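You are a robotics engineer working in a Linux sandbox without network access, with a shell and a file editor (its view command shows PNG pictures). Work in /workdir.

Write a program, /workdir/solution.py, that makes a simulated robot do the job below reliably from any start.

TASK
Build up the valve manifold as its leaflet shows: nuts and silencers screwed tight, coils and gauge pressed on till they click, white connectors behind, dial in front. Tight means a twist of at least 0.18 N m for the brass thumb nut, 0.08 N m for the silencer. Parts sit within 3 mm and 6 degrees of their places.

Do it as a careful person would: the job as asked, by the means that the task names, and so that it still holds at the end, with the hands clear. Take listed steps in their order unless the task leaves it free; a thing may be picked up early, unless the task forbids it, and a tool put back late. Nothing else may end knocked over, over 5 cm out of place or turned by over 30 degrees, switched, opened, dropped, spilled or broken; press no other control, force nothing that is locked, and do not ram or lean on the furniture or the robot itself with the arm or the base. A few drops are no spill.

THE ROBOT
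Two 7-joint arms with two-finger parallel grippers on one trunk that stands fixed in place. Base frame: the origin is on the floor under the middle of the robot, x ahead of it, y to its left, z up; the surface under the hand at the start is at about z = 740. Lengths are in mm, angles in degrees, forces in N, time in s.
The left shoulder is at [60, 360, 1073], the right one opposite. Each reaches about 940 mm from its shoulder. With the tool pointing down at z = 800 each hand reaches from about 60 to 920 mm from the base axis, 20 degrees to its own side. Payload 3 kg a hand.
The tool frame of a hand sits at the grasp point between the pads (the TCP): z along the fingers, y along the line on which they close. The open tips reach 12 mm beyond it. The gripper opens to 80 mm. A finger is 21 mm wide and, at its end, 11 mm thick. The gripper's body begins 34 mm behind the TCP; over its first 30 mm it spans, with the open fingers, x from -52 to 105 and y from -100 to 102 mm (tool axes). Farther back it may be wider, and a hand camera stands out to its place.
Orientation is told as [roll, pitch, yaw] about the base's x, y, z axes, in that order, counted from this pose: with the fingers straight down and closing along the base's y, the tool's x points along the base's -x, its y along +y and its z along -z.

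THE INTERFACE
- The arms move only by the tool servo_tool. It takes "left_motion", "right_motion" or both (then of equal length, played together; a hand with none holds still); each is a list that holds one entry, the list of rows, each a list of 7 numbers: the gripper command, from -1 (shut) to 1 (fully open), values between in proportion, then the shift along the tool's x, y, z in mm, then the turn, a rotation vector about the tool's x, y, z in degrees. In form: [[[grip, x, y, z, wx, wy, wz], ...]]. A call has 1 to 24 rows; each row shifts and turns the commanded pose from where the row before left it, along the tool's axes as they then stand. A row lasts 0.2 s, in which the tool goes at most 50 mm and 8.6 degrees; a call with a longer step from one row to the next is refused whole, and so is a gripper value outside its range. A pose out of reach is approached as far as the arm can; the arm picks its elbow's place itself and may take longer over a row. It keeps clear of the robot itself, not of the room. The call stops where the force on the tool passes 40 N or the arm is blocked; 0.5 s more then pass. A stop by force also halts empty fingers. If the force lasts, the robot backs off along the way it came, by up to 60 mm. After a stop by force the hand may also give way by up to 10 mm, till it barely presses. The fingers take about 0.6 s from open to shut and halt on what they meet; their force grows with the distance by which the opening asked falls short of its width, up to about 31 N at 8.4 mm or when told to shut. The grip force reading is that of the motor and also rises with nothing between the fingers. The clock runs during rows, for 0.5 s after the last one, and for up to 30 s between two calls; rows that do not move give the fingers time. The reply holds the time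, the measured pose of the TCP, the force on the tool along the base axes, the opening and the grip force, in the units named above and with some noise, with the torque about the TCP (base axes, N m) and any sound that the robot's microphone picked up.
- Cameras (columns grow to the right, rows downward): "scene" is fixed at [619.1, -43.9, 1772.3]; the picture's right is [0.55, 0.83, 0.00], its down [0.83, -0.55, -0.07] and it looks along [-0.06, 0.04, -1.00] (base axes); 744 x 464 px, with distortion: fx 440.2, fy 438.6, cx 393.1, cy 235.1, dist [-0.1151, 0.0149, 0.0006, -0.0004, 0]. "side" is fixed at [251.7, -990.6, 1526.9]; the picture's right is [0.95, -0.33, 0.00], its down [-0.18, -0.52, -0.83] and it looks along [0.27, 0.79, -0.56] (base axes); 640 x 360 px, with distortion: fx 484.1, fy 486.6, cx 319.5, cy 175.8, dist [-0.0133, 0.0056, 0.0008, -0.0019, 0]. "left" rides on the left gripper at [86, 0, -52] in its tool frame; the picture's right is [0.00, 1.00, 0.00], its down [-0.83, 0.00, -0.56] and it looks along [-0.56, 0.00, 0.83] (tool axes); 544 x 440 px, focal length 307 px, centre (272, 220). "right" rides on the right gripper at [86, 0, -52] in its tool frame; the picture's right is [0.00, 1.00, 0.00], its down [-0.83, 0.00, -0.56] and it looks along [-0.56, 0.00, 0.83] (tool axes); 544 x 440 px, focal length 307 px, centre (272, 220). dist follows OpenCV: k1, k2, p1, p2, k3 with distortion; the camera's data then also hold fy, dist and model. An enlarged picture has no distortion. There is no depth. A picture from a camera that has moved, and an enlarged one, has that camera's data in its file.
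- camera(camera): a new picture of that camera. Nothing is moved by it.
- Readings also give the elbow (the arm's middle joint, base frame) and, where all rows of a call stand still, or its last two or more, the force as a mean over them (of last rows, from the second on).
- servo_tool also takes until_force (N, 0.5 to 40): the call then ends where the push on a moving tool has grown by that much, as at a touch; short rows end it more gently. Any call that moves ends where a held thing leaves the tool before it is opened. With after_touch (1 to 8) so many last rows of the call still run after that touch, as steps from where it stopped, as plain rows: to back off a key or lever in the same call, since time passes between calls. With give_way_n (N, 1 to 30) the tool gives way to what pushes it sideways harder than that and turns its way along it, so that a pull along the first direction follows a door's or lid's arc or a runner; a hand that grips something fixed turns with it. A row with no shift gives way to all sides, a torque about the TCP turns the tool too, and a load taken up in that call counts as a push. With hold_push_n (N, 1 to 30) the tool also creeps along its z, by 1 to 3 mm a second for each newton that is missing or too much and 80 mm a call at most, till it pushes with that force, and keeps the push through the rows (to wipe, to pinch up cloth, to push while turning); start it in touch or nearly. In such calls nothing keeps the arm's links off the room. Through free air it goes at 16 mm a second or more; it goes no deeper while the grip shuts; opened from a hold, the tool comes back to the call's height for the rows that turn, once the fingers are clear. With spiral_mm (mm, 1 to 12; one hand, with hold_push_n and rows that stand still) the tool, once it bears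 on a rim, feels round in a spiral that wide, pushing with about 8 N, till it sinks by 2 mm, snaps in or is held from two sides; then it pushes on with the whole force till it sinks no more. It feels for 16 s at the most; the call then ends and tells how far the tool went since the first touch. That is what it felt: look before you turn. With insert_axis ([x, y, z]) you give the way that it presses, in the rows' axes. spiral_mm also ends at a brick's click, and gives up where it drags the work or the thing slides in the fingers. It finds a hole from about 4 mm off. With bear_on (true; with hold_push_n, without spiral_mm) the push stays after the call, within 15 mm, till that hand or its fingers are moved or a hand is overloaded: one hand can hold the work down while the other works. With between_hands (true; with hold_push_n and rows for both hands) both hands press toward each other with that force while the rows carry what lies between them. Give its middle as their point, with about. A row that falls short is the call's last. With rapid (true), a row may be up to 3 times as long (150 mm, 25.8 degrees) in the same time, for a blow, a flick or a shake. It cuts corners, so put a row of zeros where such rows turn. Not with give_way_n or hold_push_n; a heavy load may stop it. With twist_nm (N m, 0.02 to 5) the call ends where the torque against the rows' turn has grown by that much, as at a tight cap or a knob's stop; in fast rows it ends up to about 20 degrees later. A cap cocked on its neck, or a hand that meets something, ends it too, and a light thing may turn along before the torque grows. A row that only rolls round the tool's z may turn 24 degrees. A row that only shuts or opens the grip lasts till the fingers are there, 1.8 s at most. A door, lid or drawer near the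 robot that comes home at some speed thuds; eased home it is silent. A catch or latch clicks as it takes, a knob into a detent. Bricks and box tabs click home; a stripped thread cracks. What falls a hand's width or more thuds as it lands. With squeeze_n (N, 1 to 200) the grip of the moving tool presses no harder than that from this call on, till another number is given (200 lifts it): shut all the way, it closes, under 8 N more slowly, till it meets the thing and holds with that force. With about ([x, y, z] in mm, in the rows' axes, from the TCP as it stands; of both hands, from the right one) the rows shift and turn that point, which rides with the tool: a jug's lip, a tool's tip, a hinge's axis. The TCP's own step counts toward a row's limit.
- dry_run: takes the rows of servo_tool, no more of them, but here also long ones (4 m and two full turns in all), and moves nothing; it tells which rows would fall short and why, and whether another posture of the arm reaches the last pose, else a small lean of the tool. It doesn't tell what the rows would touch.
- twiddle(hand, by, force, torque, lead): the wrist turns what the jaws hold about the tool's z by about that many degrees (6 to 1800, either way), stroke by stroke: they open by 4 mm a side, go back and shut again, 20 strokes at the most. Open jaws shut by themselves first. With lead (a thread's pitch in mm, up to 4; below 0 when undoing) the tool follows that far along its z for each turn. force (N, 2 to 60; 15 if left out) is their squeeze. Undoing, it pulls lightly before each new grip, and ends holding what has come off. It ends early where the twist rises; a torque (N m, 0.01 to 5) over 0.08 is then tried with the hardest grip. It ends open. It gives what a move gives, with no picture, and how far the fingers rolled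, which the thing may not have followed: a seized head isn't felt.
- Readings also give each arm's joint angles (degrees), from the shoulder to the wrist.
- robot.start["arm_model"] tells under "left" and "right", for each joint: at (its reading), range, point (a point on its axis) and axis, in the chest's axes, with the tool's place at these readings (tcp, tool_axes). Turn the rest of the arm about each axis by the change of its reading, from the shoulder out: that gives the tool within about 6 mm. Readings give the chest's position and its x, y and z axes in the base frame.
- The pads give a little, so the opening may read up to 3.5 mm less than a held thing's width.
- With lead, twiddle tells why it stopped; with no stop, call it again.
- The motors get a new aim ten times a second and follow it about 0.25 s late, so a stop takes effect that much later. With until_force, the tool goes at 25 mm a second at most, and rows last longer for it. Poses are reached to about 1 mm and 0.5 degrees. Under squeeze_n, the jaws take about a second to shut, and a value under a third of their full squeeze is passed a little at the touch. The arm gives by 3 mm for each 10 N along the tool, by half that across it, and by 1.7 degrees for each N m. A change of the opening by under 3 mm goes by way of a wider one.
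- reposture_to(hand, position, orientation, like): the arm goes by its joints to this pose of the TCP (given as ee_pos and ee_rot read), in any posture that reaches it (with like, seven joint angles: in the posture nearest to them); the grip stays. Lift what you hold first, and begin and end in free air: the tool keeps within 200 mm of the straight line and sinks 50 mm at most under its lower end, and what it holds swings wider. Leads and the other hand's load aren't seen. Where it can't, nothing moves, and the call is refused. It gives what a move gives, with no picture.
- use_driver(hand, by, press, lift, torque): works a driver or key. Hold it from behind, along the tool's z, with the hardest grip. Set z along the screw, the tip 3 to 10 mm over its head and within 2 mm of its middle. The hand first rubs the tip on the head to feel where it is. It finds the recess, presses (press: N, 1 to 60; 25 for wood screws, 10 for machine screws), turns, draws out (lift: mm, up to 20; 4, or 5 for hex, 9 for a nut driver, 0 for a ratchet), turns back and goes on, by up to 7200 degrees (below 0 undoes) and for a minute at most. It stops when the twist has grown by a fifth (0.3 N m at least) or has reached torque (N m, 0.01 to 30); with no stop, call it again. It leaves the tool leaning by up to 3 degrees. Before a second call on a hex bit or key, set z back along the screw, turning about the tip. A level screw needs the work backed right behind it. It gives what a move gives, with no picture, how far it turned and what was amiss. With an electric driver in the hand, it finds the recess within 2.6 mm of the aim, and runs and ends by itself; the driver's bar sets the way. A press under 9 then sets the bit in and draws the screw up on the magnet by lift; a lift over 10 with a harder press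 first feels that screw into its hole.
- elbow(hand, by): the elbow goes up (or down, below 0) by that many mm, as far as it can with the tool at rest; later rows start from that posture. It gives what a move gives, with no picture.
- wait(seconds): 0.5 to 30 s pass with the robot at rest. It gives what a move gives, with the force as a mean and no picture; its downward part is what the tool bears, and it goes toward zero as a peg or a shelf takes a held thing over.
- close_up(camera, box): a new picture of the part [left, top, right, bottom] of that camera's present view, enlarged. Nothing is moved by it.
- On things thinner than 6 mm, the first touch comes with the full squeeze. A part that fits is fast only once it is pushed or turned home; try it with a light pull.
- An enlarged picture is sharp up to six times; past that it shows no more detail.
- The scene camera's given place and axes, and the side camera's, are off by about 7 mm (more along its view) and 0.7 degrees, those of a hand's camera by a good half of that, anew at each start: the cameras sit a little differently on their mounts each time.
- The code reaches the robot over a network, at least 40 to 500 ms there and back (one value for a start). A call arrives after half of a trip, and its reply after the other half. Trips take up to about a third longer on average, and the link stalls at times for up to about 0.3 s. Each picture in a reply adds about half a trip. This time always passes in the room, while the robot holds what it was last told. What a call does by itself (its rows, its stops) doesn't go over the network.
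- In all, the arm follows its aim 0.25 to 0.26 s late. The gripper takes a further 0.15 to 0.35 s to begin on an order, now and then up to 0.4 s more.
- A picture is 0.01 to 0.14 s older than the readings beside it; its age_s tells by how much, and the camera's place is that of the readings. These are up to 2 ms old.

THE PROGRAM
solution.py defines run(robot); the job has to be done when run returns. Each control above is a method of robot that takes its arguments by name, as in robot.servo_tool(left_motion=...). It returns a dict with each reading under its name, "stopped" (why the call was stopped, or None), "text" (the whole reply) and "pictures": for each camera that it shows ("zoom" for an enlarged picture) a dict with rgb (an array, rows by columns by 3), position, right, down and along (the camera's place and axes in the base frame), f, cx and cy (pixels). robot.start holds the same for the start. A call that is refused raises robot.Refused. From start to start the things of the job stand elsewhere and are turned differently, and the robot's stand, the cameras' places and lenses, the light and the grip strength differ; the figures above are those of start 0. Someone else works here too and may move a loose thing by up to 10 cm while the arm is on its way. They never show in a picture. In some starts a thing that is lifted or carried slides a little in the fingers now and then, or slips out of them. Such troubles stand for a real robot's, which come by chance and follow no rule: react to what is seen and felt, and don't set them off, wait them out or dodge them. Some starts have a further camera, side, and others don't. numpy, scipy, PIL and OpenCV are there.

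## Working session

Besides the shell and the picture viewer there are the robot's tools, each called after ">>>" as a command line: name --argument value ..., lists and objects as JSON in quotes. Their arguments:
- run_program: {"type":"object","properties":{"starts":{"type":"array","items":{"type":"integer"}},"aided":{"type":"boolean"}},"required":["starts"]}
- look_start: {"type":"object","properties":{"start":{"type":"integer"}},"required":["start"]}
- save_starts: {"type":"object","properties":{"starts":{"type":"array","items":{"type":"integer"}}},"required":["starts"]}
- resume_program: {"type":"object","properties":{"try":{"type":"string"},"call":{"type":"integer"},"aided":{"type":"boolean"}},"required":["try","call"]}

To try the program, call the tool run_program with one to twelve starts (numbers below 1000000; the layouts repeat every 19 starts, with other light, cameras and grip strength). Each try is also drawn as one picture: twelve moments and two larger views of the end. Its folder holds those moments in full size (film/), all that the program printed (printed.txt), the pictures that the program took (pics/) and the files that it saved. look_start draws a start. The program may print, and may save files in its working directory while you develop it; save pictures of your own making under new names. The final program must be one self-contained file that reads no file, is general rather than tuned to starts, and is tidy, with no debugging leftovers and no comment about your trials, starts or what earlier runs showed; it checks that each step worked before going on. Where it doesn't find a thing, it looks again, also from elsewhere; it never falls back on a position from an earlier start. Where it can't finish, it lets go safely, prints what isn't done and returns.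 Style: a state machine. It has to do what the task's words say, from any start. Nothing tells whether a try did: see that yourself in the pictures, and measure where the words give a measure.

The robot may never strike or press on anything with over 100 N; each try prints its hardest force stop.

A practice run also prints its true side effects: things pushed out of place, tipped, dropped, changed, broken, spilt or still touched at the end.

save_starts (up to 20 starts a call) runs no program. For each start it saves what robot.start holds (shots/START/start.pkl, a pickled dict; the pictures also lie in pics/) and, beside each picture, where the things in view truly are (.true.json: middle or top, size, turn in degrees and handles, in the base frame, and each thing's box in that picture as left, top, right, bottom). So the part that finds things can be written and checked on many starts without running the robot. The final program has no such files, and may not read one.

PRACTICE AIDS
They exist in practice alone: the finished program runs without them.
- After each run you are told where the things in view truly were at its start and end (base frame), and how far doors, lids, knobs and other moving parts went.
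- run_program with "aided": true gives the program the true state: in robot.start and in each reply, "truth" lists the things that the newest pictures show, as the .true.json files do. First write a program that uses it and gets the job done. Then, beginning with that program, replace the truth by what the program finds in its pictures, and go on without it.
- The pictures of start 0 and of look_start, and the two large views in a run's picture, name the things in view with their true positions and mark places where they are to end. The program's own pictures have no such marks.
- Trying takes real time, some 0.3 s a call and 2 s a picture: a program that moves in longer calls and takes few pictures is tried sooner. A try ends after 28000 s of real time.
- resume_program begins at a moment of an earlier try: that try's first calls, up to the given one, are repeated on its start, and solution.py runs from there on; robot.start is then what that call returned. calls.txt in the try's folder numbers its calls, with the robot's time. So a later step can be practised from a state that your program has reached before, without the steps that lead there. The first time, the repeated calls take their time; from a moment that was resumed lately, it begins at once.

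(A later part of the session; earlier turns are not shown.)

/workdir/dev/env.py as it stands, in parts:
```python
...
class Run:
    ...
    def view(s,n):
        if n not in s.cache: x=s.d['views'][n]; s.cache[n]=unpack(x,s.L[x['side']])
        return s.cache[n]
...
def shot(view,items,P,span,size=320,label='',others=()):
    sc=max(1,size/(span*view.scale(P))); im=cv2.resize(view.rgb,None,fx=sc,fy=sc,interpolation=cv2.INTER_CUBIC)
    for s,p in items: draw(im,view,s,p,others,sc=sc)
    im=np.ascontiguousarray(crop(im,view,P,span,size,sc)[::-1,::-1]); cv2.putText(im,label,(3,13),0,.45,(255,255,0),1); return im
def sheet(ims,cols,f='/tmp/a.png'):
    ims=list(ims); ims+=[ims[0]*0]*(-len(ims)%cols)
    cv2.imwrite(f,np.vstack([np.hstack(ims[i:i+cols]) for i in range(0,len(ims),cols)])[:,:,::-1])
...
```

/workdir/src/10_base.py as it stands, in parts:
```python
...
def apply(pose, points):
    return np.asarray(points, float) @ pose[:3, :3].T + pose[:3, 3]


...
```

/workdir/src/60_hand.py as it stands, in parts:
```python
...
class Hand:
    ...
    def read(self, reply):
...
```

```bash
cd /workdir; cat src/45_scene.py src/50_find.py
```

```text
# ---------------------------------------------------------------- what is known about the bench

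BENCH_FRONT = -112.0


@dataclasses.dataclass(eq=False)
class Part:
    kind: str
    pose: np.ndarray

    @property
    def shape(self):
        return SHAPES[self.kind]

    @property
    def centre(self):
        return apply(self.pose, self.shape.centre)


@dataclasses.dataclass(eq=False)
class Seat:
    """A place for a part, and how the part goes in; the heights count from the place."""

    kind: str
    pose: np.ndarray
    entry: float            # the part is lowered by feel from here
    drop: float             # it may be let go from here
    caught: float           # under this it has gone in, and isn't stopped by a rim
    passes: tuple = ()      # the steps that fasten the part once it is in
    torque: float = 0.0     # N m at which a screwed part counts as tight
    cost: float = 0.0
    is_on_table: bool = False
    passes_done: int = 0

    @property
    def passes_left(self):
        return self.passes[self.passes_done:]

    def height(self, pose):
        return pose[2, 3] - self.pose[2, 3]

    def holds(self, part):
        """Whether the part sits here, or waits here to be pressed or screwed home."""
        aside = np.linalg.norm(part.pose[:2, 3] - self.pose[:2, 3])
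        highest = self.caught if self.passes_left else 2.2
        if part.kind != self.kind or aside > 2.2 or not -2.2 < self.height(part.pose) < highest:
            return False
        if self.torque:
            return angle_between(part.pose[:3, 2], UP) < (12 if self.passes_left else 5)
        return min(twist(part.pose @ twin, self.pose) for twin in twins(self.kind)) < 4.5


def leaflet_seats(manifold):
    """The seats in the order in which the leaflet fills them.

    A nut screwed down alone would tip the bar up over the nearest valve, so the nuts take turns:
    one is run near to the bar, the other levels it, and then each is tightened.
    """
    def seats(kinds, places, *details):
        return [Seat(kind, manifold @ shift(*place), *details) for kind, place in zip(kinds, places)]

    return (seats(["gasket"] * 4, [(0, y, 0) for y in STATIONS], 11, 4, 6)
            + seats(["blue valve", "yellow valve", "block", "red valve"], [(0, y, 2) for y in STATIONS], 9, 2, 4.5)
            + seats(["bar"], [(STUD_X, 0, 26)], 22, 0, 3)
            + seats(["nut"], [(STUD_X, STUD_Y, 34)], 14, 6, 8.7, ("level", "tighten"), 0.18)
            + seats(["nut"], [(STUD_X, -STUD_Y, 34)], 14, 6, 8.7, ("near", "tighten"), 0.18)
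            + seats(["coil"] * 3, [(ARMATURE_X, STATIONS[k], 26) for k in (0, 1, 3)], 21, 0, 9, ("press",))
            + seats(["gauge"], SOCKETS[:1], 16, 0, 5, ("press",))
            + seats(["silencer"] * 2, SOCKETS[1:], 12, 3, 6.5, ("tighten",), 0.08))


def overlap(shape, pose, other, other_pose, grow):
    """The share of a shape's skin that lies within another shape grown by that much."""
    if np.linalg.norm(apply(pose, shape.centre) - apply(other_pose, other.centre)) > shape.radius + other.radius:
        return 0.0
    return float(np.mean(other.gap(apply(inverse(other_pose) @ pose, shape.skin[::3])) < grow))


def is_double(shape, pose, other_pose):
    """Whether two poses of a shape are too alike to be those of two things."""
    apart = np.linalg.norm(apply(pose, shape.centre) - apply(other_pose, shape.centre))
    return apart < 10 and abs(pose[:3, shape.main_axis] @ other_pose[:3, shape.main_axis]) > 0.95


def leaflet_pose(manifold, foot):
    return manifold @ shift(foot, 0, -MANIFOLD_HEIGHT) @ turn(y=LEAFLET_LEAN)


class Scene:
    """The fixed things and the parts, where they were last seen."""

    def __init__(self, manifold):
        self.manifold, self.seats = manifold, leaflet_seats(manifold)
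        self.rack, self.rack_home, self.leaflet = None, None, leaflet_pose(manifold, 200)
        self.neighbours = [(box((0, 400), span, (-150, 340)), inverse(leaflet_pose(manifold, foot))) for foot, span in NEIGHBOURS]
        self.parts = []
        self.leeway = 0.0   # how far a hand may be planned into things, to be tried by feel

    def occupant(self, seat):
        return next((part for part in self.parts if seat.holds(part)), None)

    def open_seats(self):
        return [seat for seat in self.seats if seat.passes_left or not self.occupant(seat)]

    def next_seat(self):
        seats = self.open_seats()
        if seats and seats[0].kind == "nut":
            nuts = [seat for seat in seats if seat.kind == "nut"]
            return min(nuts, key=lambda seat: (bool(self.occupant(seat)), seat.passes_done, "near" not in seat.passes))
        return next(iter(seats), None)

    def loose(self, kind=None):
        return [part for part in self.parts
                if kind in (None, part.kind) and not any(seat.holds(part) for seat in self.seats)]

    def stands(self, shape):
        """The poses, other than on the table, in which a shape can stand upright."""
        poses = [seat.pose for seat in self.seats if SHAPES[seat.kind] is shape]
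        if shape is SHAPES["gauge"]:
            poses.append(self.seats[-1].pose)
        if self.rack is not None and shape in (SHAPES["gauge"], SHAPES["silencer"]):
            poses += [self.rack @ shift(*hole) for hole in RACK_HOLES]
        return poses

    def floors(self, shape, pose):
        return {stand[2, 3] for stand in self.stands(shape) if distance(stand, pose) < 7}

    def bears_on_rack(self, part):
        sunk = apply(shift(z=-3) @ part.pose, part.shape.skin)
        return self.rack is not None and RACK.gap(apply(inverse(self.rack), sunk)).min() < -0.3

    def things(self, *without):
        fixed = [(MANIFOLD, self.manifold)] + ([] if self.rack is None else [(RACK, self.rack)])
        return fixed + [(part.shape, part.pose) for part in self.parts if part not in without]

    def cloud(self, centre, *without):
        """Points on all the things that a hand at this place could meet."""
        points = np.concatenate([apply(pose, shape.hull) for shape, pose in self.things(*without)])
        away = np.linalg.norm(points - centre, axis=1)
        return points[(away < np.where(points[:, 2] > TABLE_Z + 12, 170, 100)) & (points[:, 2] > TABLE_Z + 1)]

    def gaps(self, points, *without):
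        """How far each point is from the nearest thing, as far as that is under 10 mm."""
        middle = points.mean(axis=0)
        spread = np.linalg.norm(points - middle, axis=1).max()
        gaps = [LEAFLET.gap(apply(inverse(self.leaflet), points))]
        for shape, pose in self.things(*without):
            local, centre = apply(inverse(pose), points), apply(inverse(pose), middle)
            gaps += [solid.gap(local) for solid in shape.solids if solid.gap(centre) < spread + 10]
        return np.min(gaps, axis=0)

    def is_free(self, shape, pose, limit=0.15):
        """Whether a shape in this pose is on the bench and takes room that nothing else has."""
        if apply(inverse(self.manifold) @ pose, shape.centre)[0] < BENCH_FRONT:
            return False
        stands = (MANIFOLD, RACK) if self.floors(shape, pose) else ()
        return all(overlap(shape, pose, other, other_pose, -1.5) < limit if other is not shape
                   else overlap(shape, pose, other, other_pose, 0.6) < limit + 0.35 and not is_double(shape, pose, other_pose)
                   for other, other_pose in self.things() + [(LEAFLET, self.leaflet)] if other not in stands)

    def abroad(self, points):
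        """From 0 to 1, how far points lie out among the neighbours' things or toward the bench's dark edge."""
        x, y, _ = np.moveaxis(apply(inverse(self.manifold), points), -1, 0)
        return np.maximum(ramp(y, -335, -400) + ramp(y, 260, 350), ramp(x, BENCH_FRONT + 20, BENCH_FRONT))

    def plausibility(self, shape, pose):
        """From 0 to 1, how likely a shape is to lie like this."""
        skin = apply(pose, shape.skin)
        is_flat = (shape.rests @ pose[2, :3] > 0.996) & (skin[:, 2].min() < TABLE_Z + 1.5)
        gap = self.gaps(skin).min()
        support = 1.0 if is_flat[0] or self.floors(shape, pose) else 0.9 if is_flat.any() or gap < 2.5 else 0.75
        clash = ramp(gap, -1.5, -4) if pose[2, 2] < 0.99 else 0
        return support * (1 - 0.15 * self.abroad(pose[:3, 3])) * (1 - 0.3 * clash)

    def leaflet_gap(self, points):
        return min(solid.gap(apply(back, points)).min() for solid, back in [(LEAFLET, inverse(self.leaflet)), *self.neighbours])


# ---------------------------------------------------------------- finding things

LOOKS_LIKE = {"steel": ("black", "white"), "black": ("steel",), "brass": ("yellow",)}
RANDOM = np.random.default_rng(0)


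def evidence(view, colour, things, width):
    """Positive where the view shows that colour on something new, negative where it shows another."""
    like = likeness(view.smoothed(), colour).astype(np.float32)
    unsure, explained = (np.zeros(like.shape, np.uint8) for _ in range(2))
    bodies = [(finger_solids(round(view.opening)), view.tool)] + [(shape.solids, pose) for shape, pose in things]
    for solids, pose in bodies:
        for solid in solids:
            corners = view.project(apply(pose, solid.corners)).clip(-4000, 4000)
            is_alike = solid.colour in LOOKS_LIKE.get(colour, ()) * (solids is not RACK.solids) + (None, colour)
            cv2.fillConvexPoly(explained if is_alike else unsure, cv2.convexHull(corners.round().astype(np.int32)), 1)
    explained = cv2.dilate(explained, disc(2))
    like[explained > 0] = 0
    too_wide = round((2.2 if colour in GREYS else 2.7) * width * view.magnification)
    like -= cv2.morphologyEx(like, cv2.MORPH_OPEN, np.ones((too_wide, too_wide), np.uint8))
    image = cv2.GaussianBlur(np.maximum(1.7 * like, np.maximum(0.45 * unsure, 0.65 * explained)) - 0.7, (0, 0), 1.2)
    image[[0, -1]] = image[:, [0, -1]] = 0
    return image.astype(np.float32)


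def hot_spots(scene, views, images, spacing, count):
    """The places over the bench at which most views show the colour."""
    grid = apply(scene.manifold, plane_grid(np.arange(BENCH_FRONT, 290, 4), np.arange(-500, 460, 4)))
    images = [cv2.GaussianBlur(np.maximum(image, 0), (0, 0), 4 * view.magnification) for view, image in zip(views, images)]
    layers, heights = [], TABLE_Z + vec(2, 11, 21, 32, 44, 56, 68)
    for height in heights:
        grid[..., 2] = height
        total, seen = 0, 0.5
        for view, image in zip(views, images):
            pixels = view.project(grid)
            covered = view.covers(pixels)
            total, seen = total + covered * sample(image, pixels), seen + covered
        in_front = LEAFLET.gap(apply(inverse(scene.leaflet), grid)) > 0
        layers.append(total / seen * in_front * (1 - 0.002 * (height - TABLE_Z)))
    heat, level, found = np.max(layers, axis=0) * (1 - 0.6 * scene.abroad(grid)), np.argmax(layers, axis=0), []
    while len(found) < count and heat.max() > 0.12:
        best = np.unravel_index(heat.argmax(), heat.shape)
        found.append(vec(*grid[best][:2], heights[level[best]]))
        heat[np.linalg.norm(grid - grid[best], axis=-1) < spacing] = 0
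    return found


def colour_scores(shape, rotations, centres, views, images):
    """For many poses at once, the area of the shape on which the views show its colours."""
    total = 0
    for view, by_colour in zip(views, images):
        camera = inverse(view.camera)
        to_camera, middles = (camera[:3, :3] @ rotations).astype(np.float32), apply(camera, centres).astype(np.float32)
        sight = -(unit(middles)[:, None] @ to_camera)[:, 0]
        score = 0
        for colour, points, areas in shape.patches:
            local = (points - shape.centre).astype(np.float32) @ to_camera.transpose(0, 2, 1) + middles[:, None]
            pixels = view.centre + view.focal * local[..., :2] / np.maximum(local[..., 2:], 1)
            score += (np.maximum(sight @ areas.T, 0) * sample(by_colour[colour], pixels)).sum(axis=1)
        total += np.where(score > 0, score, 0.5 * score)
    return total / len(views)


def match_colours(shape, spot, views, images, is_plain):
    """The poses near a spot in which the shape covers most of its colours.

    A plain pose is the shape's first rest on the table; otherwise it may lie or lean anyhow.
    """
    count, kept, brood = (500, 2, 50) if is_plain else (2400, 8, 40)
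    rests = Rotation.from_rotvec([swing(rest + 1e-6, UP) for rest in shape.rests[:1 if is_plain else None]], degrees=True)
    props = RANDOM.choice([0] if is_plain else [0, 0.25, 0.8], (count, 1))
    turns = (Rotation.from_euler("z", RANDOM.uniform(0, 360, (count, 1)), degrees=True)
             * Rotation.from_rotvec(RANDOM.normal(size=(count, 3)) * props) * rests[RANDOM.integers(len(rests), size=count)])
    centres = spot + RANDOM.normal(0, 3 + 0.12 * shape.radius, (count, 3)) - 100 * UP * (props == 0)
    for spread in (1.0, 0.7, 0.5, 0.35, 0.2, None):
        rotations = turns.as_matrix()
        lowest = TABLE_Z - (rotations[:, 2] @ (shape.corners - shape.centre).T).min(axis=1)
        centres[:, 2] = np.maximum(centres[:, 2], lowest)
        scores = colour_scores(shape, rotations, centres, views, images)
        scores -= abs(scores) * 0.003 * (centres[:, 2] - lowest)
        best, left = [], scores.copy()
        for _ in range(kept):
            best.append(left.argmax())
            left[rotations[:, :, shape.main_axis] @ rotations[best[-1], :, shape.main_axis] > 0.9] = -np.inf
        if spread is None:
            return [shift(*centres[k]) @ turn(*turns[k].as_rotvec(degrees=True)) @ shift(*-shape.centre)
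                    for k in best[:kept // 2] if scores[k] > 0.6 * max(scores.max(), 1)]
        parents = np.repeat(best, brood)
        steps = RANDOM.normal(0, spread, (len(parents), 6))
        steps[::brood] = 0
        steps[:, 2:5] *= RANDOM.random((len(parents), 1)) < (0 if is_plain else 0.6)
        turns = Rotation.from_rotvec(steps[:, 3:] * 5 / shape.radius) * turns[parents]
        centres = centres[parents] + steps[:, :3] * (3 + 0.06 * shape.radius) * (1, 1, 0.6)


def nearest_views(views, point, count=4):
    """The views that show a point best."""
    showing = [view for view in views if in_sight(view, point[None], ())[0]]
    return sorted(showing, key=lambda view: -view.scale(point) * (1 + view.covers(view.project(point), 40)))[:count]


def candidates(scene, shape, views, is_plain):
    """Yields poses in which a shape would explain colours that nothing in the scene explains."""
    width = np.median(np.ptp(shape.corners, axis=0))
    images = {view: {colour: evidence(view, colour, scene.things() + [(LEAFLET, scene.leaflet)], width)
                     for colour, _, _ in shape.patches} for view in views}
    for spot in hot_spots(scene, views, [images[view][shape.colour] for view in views], 12 + shape.radius / 2, 8):
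        chosen = nearest_views(views, spot)
        if chosen:
            yield from match_colours(shape, spot, chosen, [images[view] for view in chosen], is_plain)


def find(scene, shape, views, guesses=()):
    """Yields, best first, the poses of a shape that the views show and the scene doesn't hold yet."""
    def rated(pose, is_final):
        chosen = nearest_views(views, apply(pose, shape.centre))
        if not chosen or not scene.is_free(shape, pose, 0.45):
            return 0, pose
        if is_final:
            result = fit(shape, pose, chosen, scene.things(), scene.floors(shape, pose))
        else:
            result = Fit(shape, refine(shape, pose, chosen, scene.things(), 3 + shape.radius / 30), chosen, scene.things())
        rating = result.agreement * scene.plausibility(shape, result.pose) * min(0.7 + 0.15 * len(chosen), 1)
        return rating * scene.is_free(shape, result.pose), result.pose

    rough = []
    for poses, least in ((guesses, 1.4), (candidates(scene, shape, views, True), 1.4),
                         (candidates(scene, shape, views, False), 1.0)):
        rough = sorted(rough + [rated(pose, False) for pose in poses], key=lambda entry: -entry[0])
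        while True:
            rough = [entry for entry in rough if entry[0] > 0.6 * shape.least_agreement and scene.is_free(shape, entry[1])]
            final = [rated(pose, True) for _, pose in rough[:1 if least > 1 else 3]]
            rating, pose = max(final, key=lambda entry: entry[0], default=(0, None))
            if rating < least * shape.least_agreement:
                break
            yield pose


def find_leaflet(manifold, views):
    """The pose of the leaflet behind the manifold in which all views agree on its print, or None."""
    grid = plane_grid(np.arange(30, 140, 1.5), np.arange(-200, 150, 1.5))[..., ::-1]
    best = 0.3, None
    for foot in range(170, 320, 2):
        pose = leaflet_pose(manifold, foot)
        prints = []
        for view in views:
            pixels = view.project(apply(pose, grid))
            flat = cv2.GaussianBlur(sample(view.grey(), pixels), (0, 0), 1.0)
            prints.append((flat - cv2.GaussianBlur(flat, (0, 0), 6), view.covers(pixels) & (pixels[..., 1] < 335)))
        scores = [np.corrcoef(first[seen & also], second[seen & also])[0, 1]
                  for (first, seen), (second, also) in itertools.combinations(prints, 2) if (seen & also).sum() > 1500]
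        if scores and np.mean(scores) > best[0]:
            best = np.mean(scores), pose
    return best[1]


def find_rack(scene, views):
    """Finds the rack afresh; its ribs repeat, so a fit is tried at each of their steps, and turned round."""
    starts, scene.rack = [] if scene.rack is None else [scene.rack], None
    for pose in itertools.islice(find(scene, RACK, views), 1):
        starts += [RACK.resting(turn(z=heading(pose[:3, 0])) @ twin, apply(pose, RACK.centre)) @ shift(y=y)
                   for twin in HALF_TURNS for y in range(-100, 101, 50)]
    poses = [refine(RACK, start, views, scene.things(), 3.0, LEVEL) for start in starts]
    scene.rack = max(poses, key=lambda pose: Fit(RACK, pose, views, scene.things()).agreement, default=None)
    scene.rack_home = scene.rack if scene.rack_home is None else scene.rack_home


def review(scene, views, subject=None):
    """Corrects the poses of the parts that the views show well, and forgets those that are gone.

    Returns the parts that the views bear out only weakly.
    """
    loose, doubtful = scene.loose(), []
    for part in sorted(scene.parts, key=lambda part: part is not subject):
        shape, others = part.shape, scene.things(part)
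        skin = apply(part.pose, shape.skin[::7])
        showing = [view for view in views if part is subject or in_sight(view, skin, others).mean() > 0.7]
        if len(showing) < 2:
            continue
        is_settled = part is not subject and part not in loose
        if is_settled and Fit(shape, part.pose, showing, others).agreement > 0.6 * shape.least_agreement:
            continue
        result = fit(shape, part.pose, showing, others, scene.floors(shape, part.pose))
        certainty = result.agreement / shape.least_agreement
        is_known = any(other is shape and is_double(shape, result.pose, pose) for other, pose in others)
        if certainty < (0.8 if part is subject else 0.55) or is_known:
            scene.parts.remove(part)
            continue
        if certainty > 0.8:
            part.pose = result.pose
        if certainty < 1.2 and not is_settled:
            doubtful.append(part)
    return doubtful


def take_stock(scene, views, is_whole):
    """Brings the scene up to date with the views, and adds the missing things that they show.

    With views of the whole bench, the rack and the doubtful parts are sought afresh.
    """
    doubtful = review(scene, views)
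    for kind in ("blue valve", "yellow valve", "red valve", "block", "gasket", "nut", "coil", "gauge", "silencer", "bar"):
        if kind == "coil" and is_whole:
            find_rack(scene, views)
        doubted = [part for part in doubtful if part.kind == kind and is_whole]
        scene.parts = [part for part in scene.parts if part not in doubted]
        missing = sum(seat.kind == kind for seat in scene.seats) - sum(part.kind == kind for part in scene.parts)
        guesses = scene.stands(SHAPES[kind]) + [part.pose for part in doubted]
        for pose in itertools.islice(find(scene, SHAPES[kind], views, guesses), missing):
            scene.parts.append(Part(kind, pose))
```

```bash
cd /workdir; cat dev/env.py dev/hook.py dev/build.sh dev/v.py; cat /tmp/p1.py; cat dev/drops.py
```

```text
import pickle,time,glob,json,os,sys
for f in sorted(glob.glob('/workdir/src/*.py')): exec(compile(open(f).read(),f,'exec'))
np.set_printoptions(precision=2,suppress=True,linewidth=200)
def pp(p): return f'{p[:3,3]} r{rotation_vector(p).round(1)}'
def unpack(d,lens):
    v=View.__new__(View); v.__dict__.update(d); v.lens=lens; v.maps={}
    if 'jpg' in d: v.rgb=cv2.imdecode(d['jpg'],1)[:,:,::-1].copy()
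    v.size=vec(*v.rgb.shape[1::-1]); return v
def loadrun(path):
    d=pickle.load(open(path,'rb')); L={}
    for s,m in d['mounts'].items(): L[s]=Lens(); L[s].mount=m
    for k in ('survey','close','cal'): d[k]=[unpack(x,L[s]) for s,x in d.get(k,[])]
    d['lens']=L; return d
class FakeHand(Hand):
    def __init__(s,side,shoulder=None,lens=None):
        s.side=side; s.outward=1 if side=='left' else -1; s.shoulder=vec(60,360*s.outward,1073) if shoulder is None else shoulder
        s.balls=BODY_BALLS*(1,s.outward,1); s.load=NO_LOAD; s.shunned=[]; s.lens=lens or Lens(); s.aim=s.park=placed(tool_down(),(450,400*s.outward,1000))
class Run:
    def __init__(s,name):
        s.d=d=pickle.load(open(f'/workdir/runs/{name}/data.pkl','rb')); s.L={}
        for k,m in d['mounts'].items(): s.L[k]=Lens(); s.L[k].mount=m; s.L[k].gain=d['gains'][k]
        s.F=d['frame']; s.snaps=d['snaps']; s.hands=[FakeHand(k,d['shoulders'][k],s.L[k]) for k in('right','left')]; s.cache={}
    def view(s,n):
        if n not in s.cache: x=s.d['views'][n]; s.cache[n]=unpack(x,s.L[x['side']])
        return s.cache[n]
    def snap(s,n,tag=None): return [x for x in s.snaps if n in x['views'] and tag in(None,x['tag'])][-1]
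    def scene(s,x):
        sc=Scene(s.F); sc.rack=sc.rack_home=x['rack']; sc.leaflet=x['leaflet']; sc.parts=[Part(k,p) for k,p in x['parts']]
        for q,f in zip(sc.seats,x.get('done',[])): q.passes_done=f
        return sc
def draw(im,view,shape,pose,others=(),col=None,sc=1):
    e=Edges(shape,pose,view,others,1.2)
    if not e.count: return
    uv=(view.project(apply(pose,shape.points[e.index]))+.5)*sc-.5
    for (u,v),s in zip(uv,e.support()):
        cv2.circle(im,(int(u*16),int(v*16)),14,col or ((0,255,0) if s>.3 else (255,0,255)),-1,cv2.LINE_AA,4)
def crop(im,view,P,span,size=320,sc=1):
    u,v=view.project(P)*sc; r=span/2*view.scale(P)*sc; k=size/2/r
    return cv2.warpAffine(im,np.array([[k,0,size/2-u*k],[0,k,size/2-v*k]]),(size,size),flags=cv2.INTER_CUBIC)
def shot(view,items,P,span,size=320,label='',others=()):
    sc=max(1,size/(span*view.scale(P))); im=cv2.resize(view.rgb,None,fx=sc,fy=sc,interpolation=cv2.INTER_CUBIC)
    for s,p in items: draw(im,view,s,p,others,sc=sc)
    im=np.ascontiguousarray(crop(im,view,P,span,size,sc)[::-1,::-1]); cv2.putText(im,label,(3,13),0,.45,(255,255,0),1); return im
def sheet(ims,cols,f='/tmp/a.png'):
    ims=list(ims); ims+=[ims[0]*0]*(-len(ims)%cols)
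    cv2.imwrite(f,np.vstack([np.hstack(ims[i:i+cols]) for i in range(0,len(ims),cols)])[:,:,::-1])
KIND={'valve gasket':'gasket','blanking block':'block','clamp bar':'bar','solenoid coil':'coil','brass thumb nut':'nut'}
def truepose(t):
    k=KIND.get(t['name'],t['name']); s=SHAPES[k]
    return k,shift(*t['centre'])@turn(z=t.get('yaw',-90)+90)@shift(*-s.centre)


# ---- development hook
import pickle, time, traceback
np.set_printoptions(precision=2, suppress=True, linewidth=200)
LOG=[]; VIEWS=[]; SNAPS=[]; CLOCK=[0.0]; JOB=[None]; TRUTH=[None]
def note(*a):
    LOG.append(f'{CLOCK[0]:6.1f} '+' '.join(str(x) for x in a))
    with open('log.txt','a') as f: f.write(LOG[-1]+'\n')
def pp(p): return f'{p[:3,3]} r{rotation_vector(p).round(1)}'
def rel(p): return pp(inverse(JOB[0].scene.manifold)@p)
_read=Hand.read
def read(s,r):
    _read(s,r); CLOCK[0]=r['t']; s.force=np.array(r[s.side+'_ft_force']); s.squeeze=r[s.side+'_gripper_force']
    x=[l for l in r['text'].split('\n') if l.strip() and not l.startswith(('stops so far','stopped in row','left_','right_','chest','t:','left joints','right joints'))]
    if x and r['t']>0: note('      text',x)
    if r.get('stopped'): note('      stop',s.side,r['stopped'][:70],s.force)
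Hand.read=read
_look=Hand.look
def look(s,*a):
    v=_look(s,*a); v.n=len(VIEWS)
    VIEWS.append(dict(side=s.side,tool=v.tool,opening=v.opening,focal=v.focal,size=v.size,centre=v.centre,jpg=cv2.imencode('.jpg',v.rgb[:,:,::-1],[1,96,cv2.IMWRITE_JPEG_SAMPLING_FACTOR,cv2.IMWRITE_JPEG_SAMPLING_FACTOR_444])[1],t=CLOCK[0],truth=TRUTH[0],drift=v.tool[:3,3]-s.pose[:3,3]))
    return v
Hand.look=look
def wrap(cls,name,after):
    f=getattr(cls,name)
    def g(s,*a,**k):
        r=f(s,*a,**k); after(s,r,*a,**k); return r
    setattr(cls,name,g)
def after_feel(s,r,goal,force,step):
    if r or force in(3,CLICK_FORCE) or force>25 or step==1.5: note('    feel',force,r,'miss',s.pose[:3,3]-goal[:3,3],'F',s.force,'w',s.opening)
wrap(Hand,'feel',after_feel)
wrap(Hand,'set_grip',lambda s,r,o,**k: note('    grip',round(o,1),k,'->',s.opening,s.squeeze,s.force) if o==0 else 0)
wrap(Hand,'rub',lambda s,r,o,p: note('    rub',np.round(o[0][:2],1),rel(s.pose if JOB[0].held is None else s.pose@JOB[0].held),s.force))
wrap(Hand,'mean_torque',lambda s,r: note('    torque',round(r,3)))
wrap(Hand,'roll',lambda s,r,a,**k: note('    roll',round(a,1),r,'yaw',round(s.lean_and_roll(s.pose)[1],1),'T',s.torque,s.force) if a>0 else 0)
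def snap(tag,views,**k):
    sc=JOB[0].scene; SNAPS.append(dict(tag=tag,t=CLOCK[0],views=[v.n for v in views],parts=[(p.kind,p.pose.copy()) for p in sc.parts],rack=sc.rack,leaflet=sc.leaflet,done=[q.passes_done for q in sc.seats],**k))
_review=review
def review(scene,views,subject=None):
    before={p:p.pose for p in scene.parts}; snap('review',views,subject=None if subject is None else scene.parts.index(subject)); t=time.process_time()
    result=_review(scene,views,subject)
    for p,q in before.items():
        if p is subject or p not in scene.parts or distance(p.pose,q)>1.5 or twist(p.pose,q)>5:
            note('   ','SUBJ' if p is subject else 'also',p.kind,'GONE' if p not in scene.parts else '',rel(p.pose),'d',apply(p.pose,p.shape.centre)-apply(q,p.shape.centre),round(twist(p.pose,q),1),'a',round(Fit(p.shape,p.pose,views,scene.things(p)).agreement,2),'v',[v.n for v in views])
    snap('reviewed',views,subject=None if subject is None else (subject.kind,subject.pose))
    return result
_stock=take_stock
def take_stock(scene,views,whole):
    before=list(scene.parts); t=time.process_time(); _stock(scene,views,whole); snap('stock',views)
    for p in scene.parts:
        if p not in before: note('    found',p.kind,p.centre.round(1),'tilt',round(angle_between(p.pose[:3,2],UP)),'yaw',round(heading(p.pose[:3,0])))
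    note('    stock',len(scene.parts),'rack',scene.rack is not None and rel(scene.rack),'leaflet',rel(scene.leaflet),'cpu',round(time.process_time()-t),'v',[v.n for v in views])
_held=fit_held
def fit_held(shape,pose,view,contact):
    r=_held(shape,pose,view,contact); snap('held',[view],kind=JOB[0].part.kind,before=pose,after=r.pose,contact=contact)
    note('    held d',apply(r.pose,shape.centre)-apply(pose,shape.centre),'r',rotation_vector(r.pose@inverse(pose)).round(1),'a',round(r.agreement,2),'v',view.n); return r
_adjust=adjust
def adjust(s,f):
    r=_adjust(s,f); note('    adjust',len(s),pp(r[0]),round(r[1],3)); return r
_match=match_manifold
def match_manifold(v,f,reach,y):
    r=_match(v,f,reach,y)
    if reach[0]>50: note('    match',round(float(r[0]),2))
    return r
class Spy:
    def __init__(s,r): s.r=r; s.start=r.start; s.Refused=r.Refused
    def __getattr__(s,a):
        def f(**k):
            r=getattr(s.r,a)(**k)
            if 'truth' in r: TRUTH[0]=r['truth']
            if a=='dry_run' and 'short' in r['text']: note('      dry',r['text'][:300])
            return r
        return f
def save():
    j=JOB[0]; pickle.dump(dict(frame=j.scene.manifold,mounts={h.side:h.lens.mount for h in j.hands},gains={h.side:h.lens.gain for h in j.hands},shoulders={h.side:h.shoulder for h in j.hands},views=VIEWS,snaps=SNAPS),open('data.pkl','wb'))
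def jrun(self):
    state=self.locate; JOB[0]=self; t0=time.time()
    while state:
        try:
            name=state.__name__; t=time.process_time()
            if name not in('stroke',): note(name)
            state=state()
            if name in('choose','approach') and isinstance(self.plan,Slide): p=self.plan; note('   SLIDE',p.part.kind,p.hand.side,rel(p.pick),'way',p.way,'cpu',round(time.process_time()-t,1))
            elif name in('choose','approach') and self.plan:
                p=self.plan; note('  ',self.scene.seats.index(self.seat),p.part.kind,p.hand.side,'cost',round(p.cost,1),'w',p.grasp.width,p.grasp.opening,'G',pp(p.grasp.pose),'lean',round(lean_of(p.pick)),round(lean_of(p.target@p.grasp.pose)),'' if p.seat is self.seat else 'ASIDE '+rel(p.seat.pose),'out',p.way_out if p.way_out.any() else '','cpu',round(time.process_time()-t,1))
            if name=='insert': note('    at',pp(inverse(self.plan.target)@self.hand.pose@self.held),self.hand.sounds)
            if name=='start_screwing' and self.stroke_ends: note('    span',self.hand.side,np.round(self.stroke_ends))
            if name=='choose': note('    joints',[np.round(h.joints).astype(int).tolist() for h in self.hands]); save(); STOP(self)
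        except (Trouble,self.robot.Refused) as trouble:
            note('TROUBLE',name,trouble); print(f'{CLOCK[0]:.0f} {name}: {trouble}')
            if self.tried is not None: self.hand.shunned.append((self.tried, 50 if isinstance(trouble, OutOfReach) else 10))
            state,self.tried=None if state==self.finish else self.recover,None
    note('END real',round(time.time()-t0))
Job.run=jrun
def STOP(job): pass
def run(robot):
    try: Job(Spy(robot)).run()
    except Exception: note('CRASH',traceback.format_exc()); print(traceback.format_exc()[-600:])
    finally: save()
#!/bin/sh
cd /workdir; cat src/*.py dev/hook.py "$@" > solution.py; python -m py_compile solution.py
exec(open('/workdir/dev/env.py').read())
# usage: v.py run span x y z(rel) views...
R=Run(sys.argv[1]); span=float(sys.argv[2]); P=apply(R.F,[float(a) for a in sys.argv[3:6]])
ns=[int(a) for a in sys.argv[6:]]
size=int(os.environ.get('S',400))
ims=[]
for n in ns:
    v=R.view(n); items=[]
    if os.environ.get('D'):
        items=R.scene(R.snap(n)).things()[1:]
    ims.append(shot(v,items,P,span,size,str(n)))
sheet(ims,min(len(ims),int(os.environ.get('C',3))))
exec(open('/workdir/dev/env.py').read())
ims=[]
for name,ns,P in (('032_start23',(49,50),(51,-172,-20)),('032_start23',(54,55),(47,-257,-20)),('032_start28',(57,58),(229,-250,-20)),('032_start28',(64,65),(198,-279,-20)),('032_start28',(71,72),(19,-292,-16)),('032_start23',(57,58),(16,54,36))):
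    R=Run(name); ims+=[shot(R.view(n),[],apply(R.F,P),62,330,f'{name[-2:]} {n}') for n in ns]
sheet(ims,4)


_seats=leaflet_seats
def leaflet_seats(m):
    s=_seats(m)
    for k in (4,5,6,7,11,12,13): s[k].pose=shift(z=-2)@s[k].pose
    return s
_open=Scene.open_seats; SKIP=set(); DROPPED={4}; RNG=np.random.default_rng(); HIDE=[]
Scene.open_seats=lambda s:[q for q in _open(s) if s.seats.index(q) in (4,9,11,14,15) and s.seats.index(q) not in SKIP]
_loose=Scene.loose
Scene.loose=lambda s,kind=None:[p for p in _loose(s,kind) if kind is None or not any(k==kind and np.linalg.norm(c-p.centre)<8 for k,c in HIDE)]
def start_screwing(s): SKIP.add(s.scene.seats.index(s.seat)); return s.choose
Job.start_screwing=start_screwing
Job.inspect=lambda s: s.finish
_carry=Job.carry
def carry(s):
    k=s.scene.seats.index(s.seat); h=s.plan.hand
    if k in DROPPED or s.plan.seat is not s.seat: return _carry(s)
    DROPPED.add(k); h.load=apply(s.held,s.plan.part.shape.corners); HIDE.extend((p.kind,p.centre) for p in _loose(s.scene,s.seat.kind))
    h.feel(shift(*s.plan.way_out+UP)@h.aim,10,3); h.feel(shift(z=30)@h.aim,10,6)
    for _ in range(20):
        goal=placed(turn(*apply(turn(z=RNG.uniform(0,360)),(33 if k<14 else 10,0,0)))@h.aim,h.aim[:3,3]+(0,0,5))
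        if hand_cost(s.scene,h,goal,s.scene.cloud(goal[:3,3]),20,50)<30: h.move(goal); break
    note('INJECT',s.plan.part.kind,rel(h.pose@s.held)); load,h.load=h.load,NO_LOAD; h.set_grip(h.opening+22); h.play([h.row()]*3); h.load=load; h.opening=0; s.tried=None
    raise Trouble('injected drop')
Job.carry=carry
def STOP(job):
    if job.seat and job.setbacks[job.seat]>9: note('GIVEUP',job.seat.kind); SKIP.add(job.scene.seats.index(job.seat))
```

```bash
cd /workdir; export OMP_NUM_THREADS=1; cat > /tmp/p2.py <<'E'
exec(open('/workdir/dev/env.py').read())
ims=[]
for name,ns,P in (('032_start23',(49,50),(51,-172,-20)),('032_start23',(54,55),(47,-257,-20)),('032_start28',(57,58),(229,-250,-20)),('032_start28',(64,65),(198,-279,-20)),('032_start28',(71,72),(19,-292,-16)),('032_start23',(57,58),(16,54,36))):
    R=Run(name)
    for n in ns:
        im=shot(R.view(n),[],apply(R.F,P),52,380,f'{name[-2:]} {n}')
        ims.append((255*np.clip(im/255*1.0,0,1)**0.5).astype(np.uint8))
sheet(ims,4)
E
python /tmp/p2.py; cat dev/lg.sh; grep -n "coil" runs/032_start23/log.txt | head -60
```

```text
#!/bin/sh
# lg.sh run from to
grep -v '^ *$' /workdir/runs/$1/log.txt | grep -v '  text \|  stop ' | awk -v a=${2:-0} -v b=${3:-99999} '$1>=a && $1<=b' | grep -v '^ *[0-9.]* \(choose\|approach\|grasp\|carry\|line_up\|insert\|release\|check\|recover\|let_go\)$' | tr -s ' ' | cut -c1-${W:-190}
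17:  96.6     found coil [ 707.7 -269.9  752. ] tilt 0 yaw -4
18:  96.6     found coil [ 686.8 -119.8  752. ] tilt 0 yaw -49
19:  96.6     found coil [ 665.1 -169.8  752. ] tilt 0 yaw -2
132: 502.2    11 coil right cost 0.2 w 22 32 G [-0.   0.  14.5] r[  0. 180.   0.] lean 0 0  out  cpu 3.4
135: 525.5     SUBJ coil  [  51.11 -171.9   -31.37] r[-0.2 -0.3 -2.4] d [-0.23 -0.15  1.  ] 0.3 a 0.55 v [49, 50]
136: 525.5    11 coil right cost 0.2 w 22 32 G [-0.   0.  14.5] r[  0. 180.   0.] lean 0 0  out  cpu 3.2
142: 547.1 INJECT coil [  44.16 -175.04    6.68] r[-15.   28.8  -2.2]
151: 570.0     found coil [ 660.4 -254.8  752. ] tilt 0 yaw 4
154: 570.0    11 coil right cost 0.9 w 22 32 G [-0.  0. 19.] r[  0. 180.   0.] lean 0 0  out  cpu 0.4
158: 595.8     SUBJ coil  [  46.68 -256.88  -32.37] r[-0.   0.   4.2] d [-0.07  0.07 -0.  ] 0.1 a 0.6 v [54, 55]
159: 595.8    11 coil right cost 0.9 w 22 32 G [-0.  0. 19.] r[  0. 180.   0.] lean 0 0  out  cpu 3.7
175: 649.2     SUBJ coil  [14.05 54.03 24.78] r[-0.   0.2  0.1] d [-0.67  0.3   0.77] 0.2 a 0.65 v [57, 58]
182: 681.6     SUBJ coil  [15.16 55.46 24.08] r[-0.   0.   1.9] d [ 1.08  1.55 -0.7 ] 1.8 a 0.59 v [59, 60]
```

View /tmp/a.png

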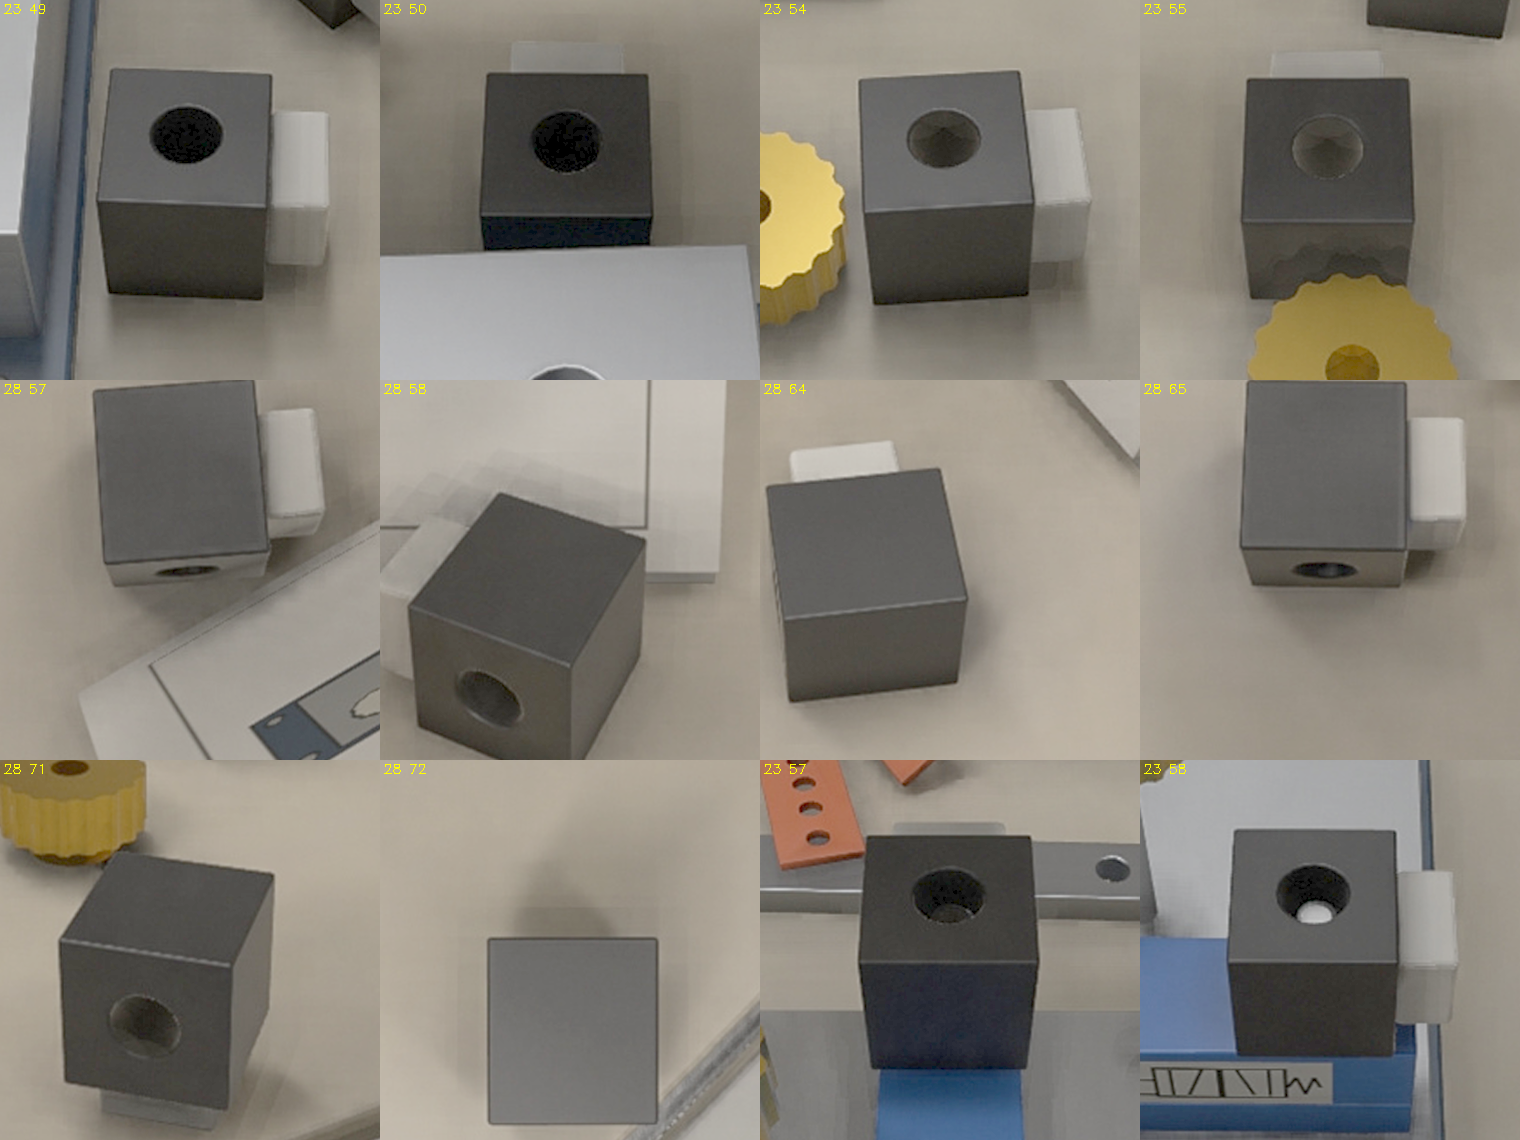

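```bash
cd /workdir; sed -n 158,190p runs/032_start23/log.txt | cut -c1-260; echo ------; for r in runs/031_* runs/032_*; do echo $r; grep -n " at \|INJECT coil" $r/log.txt | cut -c1-200; done
```

```text
 595.8     SUBJ coil  [  46.68 -256.88  -32.37] r[-0.   0.   4.2] d [-0.07  0.07 -0.  ] 0.1 a 0.6 v [54, 55]
 595.8    11 coil right cost 0.9 w 22 32 G [-0.  0. 19.] r[  0. 180.   0.] lean 0 0  out  cpu 3.7
 595.8 grasp
 607.9     feel 3 False miss [-0.37  0.01  0.97] F [0.1 0.4 0.3] w 31.5
 610.9     grip 0 {'squeeze_n': 5} -> 21.8 5.6 [0.1 0.3 0.1]
 612.0     grip 0 {'squeeze_n': 200} -> 21.1 24.8 [-1.3 -0.4  1.3]
 612.0 carry
 622.9 line_up
 624.5     held d [0.03 0.13 0.47] r [ 0. -0. -0.] a 0.72 v 56
 624.5 insert
 632.0       stop right stopped in row 17 (right hand): the force on the tool changed by as mu [0.5 0.4 0.1]
 632.0     feel 4 True miss [-0.49 -0.19  2.2 ] F [0.5 0.4 0.1] w 21.1
 635.4       stop right stopped in row 14 (right hand): the force on the tool changed by as mu [-0.9 -0.7  0.3]
 635.4     feel 24.0 True miss [ 0.72  0.9  17.8 ] F [-0.9 -0.7  0.3] w 21.1
 635.4     at [0.71 0.95 0.5 ] r[ 0.1 -0.  -0. ] 
 635.4 release
 637.6 check
 649.2     SUBJ coil  [14.05 54.03 24.78] r[-0.   0.2  0.1] d [-0.67  0.3   0.77] 0.2 a 0.65 v [57, 58]
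 649.2 choose
 649.2     joints [[0, 42, 43, 92, -32, 59, -38], [-16, -22, 10, 153, 5, 49, -10]]
 649.2 press
 670.4       stop left stopped in row 5 (left hand): the force on the tool passed its limit a [-0.9  0.1  3.9]
 670.4     feel 35 True miss [ 2.31 -1.81 29.27] F [-0.9  0.1  3.9] w 14.1
 670.4 check
 681.6     SUBJ coil  [15.16 55.46 24.08] r[-0.   0.   1.9] d [ 1.08  1.55 -0.7 ] 1.8 a 0.59 v [59, 60]
 681.6 choose
 681.6    14 gauge left cost 1.4 w 40 50 G [ 3.    0.83 34.21] r[ -0.  179.  -18.8] lean 12 12  out  cpu 3.3
 681.6     joints [[-36, -25, 31, 152, 16, 50, -18], [-10, 31, 40, 108, -26, 51, -47]]
 681.6 approach
 695.7     SUBJ gauge  [173.46   5.21 -11.47] r[-0.5  0.1 -1.6] d [0.51 0.55 0.94] 1.1 a 0.54 v [61, 62]
 695.7     also silencer  [170.98 -54.07 -12.46] r[0.  0.  5.4] d [-0.17  0.51 -0.01] 87.6 a 0.4 v [61, 62]
 695.7    14 gauge left cost 1.4 w 40 50 G [ 3.    0.83 34.21] r[ -0.  179.  -18.8] lean 12 12  out  cpu 2.0
 695.7 grasp
------
runs/031_start34
64: 259.0     at [0.18 0.4  1.22] r[-0.   0.1  0.2] 
runs/031_start35
79: 389.6       dry right hand would fall short: row 5 (row 5: joint 5 at its end (1 is at the shoulder); short by 12.0 mm and 1.0 degrees; no clear posture reaches the last pose from here; it does wi
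99: 501.6       text ['right hand out of reach, approached as far as the arm can: row 12 (row 12: joint 5 at its end (1 is at the shoulder); short by 4.0 mm and 0.0 degrees)']
139: 615.2     at [ 0.94  0.54 14.28] r[0.1 0.1 0.2] 
155: 635.0     at [ 0.52 -0.24  1.14] r[-0.2  2.3  0.1] 
runs/031_start40
135: 522.8     at [0.19 0.01 2.59] r[-0.1  0.2 -0.1] 
176: 675.5     at [ 0.48 -0.24  1.27] r[-0.1  0.   0. ] 
217: 811.7     at [-0.29 -0.39  6.87] r[ 0.3  0.1 -0.1] 
runs/032_start23
44: 197.5     at [0.59 0.61 0.71] r[ 0.   0.2 -0.3] 
124: 482.2     at [ 0.16 -0.07  6.67] r[ 0.2  0.1 -0. ] 
142: 547.1 INJECT coil [  44.16 -175.04    6.68] r[-15.   28.8  -2.2]
172: 635.4     at [0.71 0.95 0.5 ] r[ 0.1 -0.  -0. ] 
256:1001.1     at [1.3  0.06 0.57] r[-0.1 -0.   0.1] heard: snap
329:1259.7     at [1.95 1.27 8.25] r[-0.2  0.   0. ] 
341:1276.7     at [-1.11  0.1   4.31] r[-0.   0.3  0.1] 
runs/032_start27
46: 209.8     at [0.84 1.05 1.43] r[-0.2 -0.1 -0.1] 
104: 428.1     at [ 0.33 -0.19  6.82] r[ 0.  -0.1  0.1] 
141: 542.3 INJECT coil [  70.82 -196.91    5.9 ] r[27.3 18.5 21.8]
185: 715.8     at [-0.41 -0.26  1.13] r[0.  0.  0.2] heard: snap
257:1025.9     at [0.05 0.41 0.93] r[-0.   0.1  0.3] heard: snap
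323:1283.2     at [-0.39 -0.05  3.46] r[-0.4 -0.2  0. ] 
runs/032_start28
45: 213.5     at [0.17 0.09 1.45] r[-0.1  0.1 -0.1] 
139: 654.8     at [0.28 0.55 6.64] r[-0.   0.1 -0.1] 
157: 704.4 INJECT coil [ 175.87 -170.78    6.71] r[ -6.7 -32.2  21.7]
203: 954.0       text ['right hand out of reach, approached as far as the arm can: row 6 (row 6: joint 6 at its end (1 is at the shoulder); short by 4.0 mm and 0.0 degrees)']
343:1493.5     at [ 0.7  -0.71  0.43] r[-0.1  0.2  0. ] 
368:1562.0     at [0.53 0.06 0.62] r[-0.1 -0.1  0.1] heard: snap
427:1790.4     at [0.48 0.62 3.11] r[ 0.2  0.3 -0.2] 
```

```bash
cd /workdir; for r in runs/02[0-9]_* runs/03*; do [ -f $r/log.txt ] && awk -v r=$r '/ cost / {k=$3} /    at / && (k=="coil"||k=="gauge") {n++; if ($0 !~ /heard/) print r, k, $0} /^ *[0-9.]+ press$/ {print r, $0} END {if(n) print r, n, "inserts"}' $r/log.txt; done | cut -c1-170; sed -n 335,366p runs/032_start28/log.txt | cut -c1-200; cat runs/032_start28/*.txt | grep -i "coil" | grep -v "^ *[0-9]" | head
```

```text
runs/026_start0 2 inserts
runs/026_start3 2 inserts
runs/026_start4 2 inserts
runs/027_start1 4 inserts
runs/027_start18 4 inserts
runs/027_start7 4 inserts
runs/029_start24 gauge  463.5     at [ 0.1  -1.66  0.63] r[-0.1  0.4  0. ] 
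runs/029_start24 1 inserts
runs/029_start31 gauge  591.7     at [-0.06 -0.53  0.29] r[ 0.  -0.1 -0. ] 
runs/029_start31 2 inserts
runs/029_start33 gauge  509.4     at [-0.05  0.34  1.07] r[ 0.2 -0.  -0.2] 
runs/029_start33 1 inserts
runs/030_start21 4 inserts
runs/030_start29 3 inserts
runs/030_start43 gauge  670.2     at [0.08 0.12 0.86] r[-0.2  0.1 -0. ] 
runs/030_start43 5 inserts
runs/030_start52 gauge  547.6     at [-0.45 -0.06  0.3 ] r[0.1 0.  0.4] 
runs/030_start52 5 inserts
runs/032_start23 coil  635.4     at [0.71 0.95 0.5 ] r[ 0.1 -0.  -0. ] 
runs/032_start23  649.2 press
runs/032_start23 2 inserts
runs/032_start27 2 inserts
runs/032_start28 gauge 1493.5     at [ 0.7  -0.71  0.43] r[-0.1  0.2  0. ] 
runs/032_start28 2 inserts
1464.1     grip 0 {'squeeze_n': 5} -> 38.9 5.1 [ 0.2 -1.4  0.3]
1465.9     grip 0 {'squeeze_n': 200} -> 38.2 28.4 [ 0.6 -0.1 -0.7]
1465.9 carry
1482.2 line_up
1486.2     held d [-0.06  0.05 -0.56] r [-0.   0.3  0. ] a 0.64 v 106
1486.2 insert
1493.5       stop right stopped in row 13 (right hand): the force on the tool changed by as mu [ 0.6 -0.4 -0.7]
1493.5     feel 4 True miss [ 0.82 -0.66  1.97] F [ 0.6 -0.4 -0.7] w 38.2
1493.5     at [ 0.7  -0.71  0.43] r[-0.1  0.2  0. ] 
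1493.5 release
1496.2 check
1509.5     also nut  [  31.92 -230.79  -32.53] r[ 0.   0.  91.1] d [ 0.22 -0.29  0.05] 177.0 a 0.66 v [107, 108]
1509.5     also coil GONE [  79.21 -119.77  -31.55] r[  0.3  -0.4 -13.2] d [0. 0. 0.] 0.0 a 0.02 v [107, 108]
1509.5     SUBJ gauge  [  12.04 -170.12    0.77] r[-0.   0.6 -0.1] d [ 0.25 -0.11  0.77] 0.7 a 0.6 v [107, 108]
1509.5 choose
1509.5    14 gauge right cost 0.4 w 20 30 G [-0.  -0.  44.3] r[-127.3  127.3    0. ] lean 1 0  out  cpu 0.1
1509.5     joints [[79, 48, -78, 122, 56, 61, -89], [-3, -22, -2, 153, -1, 49, -4]]
1509.5 approach
1521.3     SUBJ gauge  [  12.81 -169.83    0.1 ] r[-0.   0.  -0.4] d [ 0.56  0.29 -0.67] 0.7 a 0.59 v [109, 110]
1521.3    14 gauge right cost 0.4 w 20 30 G [-0.  -0.  38.3] r[-127.3  127.3    0. ] lean 0 0  out  cpu 2.3
1521.3 grasp
1532.5     feel 3 False miss [ 0.38 -0.13 -0.49] F [ 0.3 -0.6  0. ] w 30.3
1535.2     grip 0 {'squeeze_n': 5} -> 19.9 6.5 [-0.4  0.5  0.4]
1536.6     grip 0 {'squeeze_n': 200} -> 19.6 30.3 [-0.1 -0.8  0.4]
1536.6 carry
1548.0 line_up
1551.6     held d [ 0.12 -0.1   0.22] r [-0.2 -0.   0. ] a 0.64 v 111
1551.6 insert
1558.5       stop right stopped in row 13 (right hand): the force on the tool changed by as mu [1.3 0.6 1.1]
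1558.5     feel 4 True miss [0.36 0.24 3.02] F [1.3 0.6 1.1] w 19.6
1562.0       text ['heard: snap']
1562.0       stop right stopped in row 13 (right hand): the force on the tool changed by as mu [ 0.2 -0.3  0.3]
```

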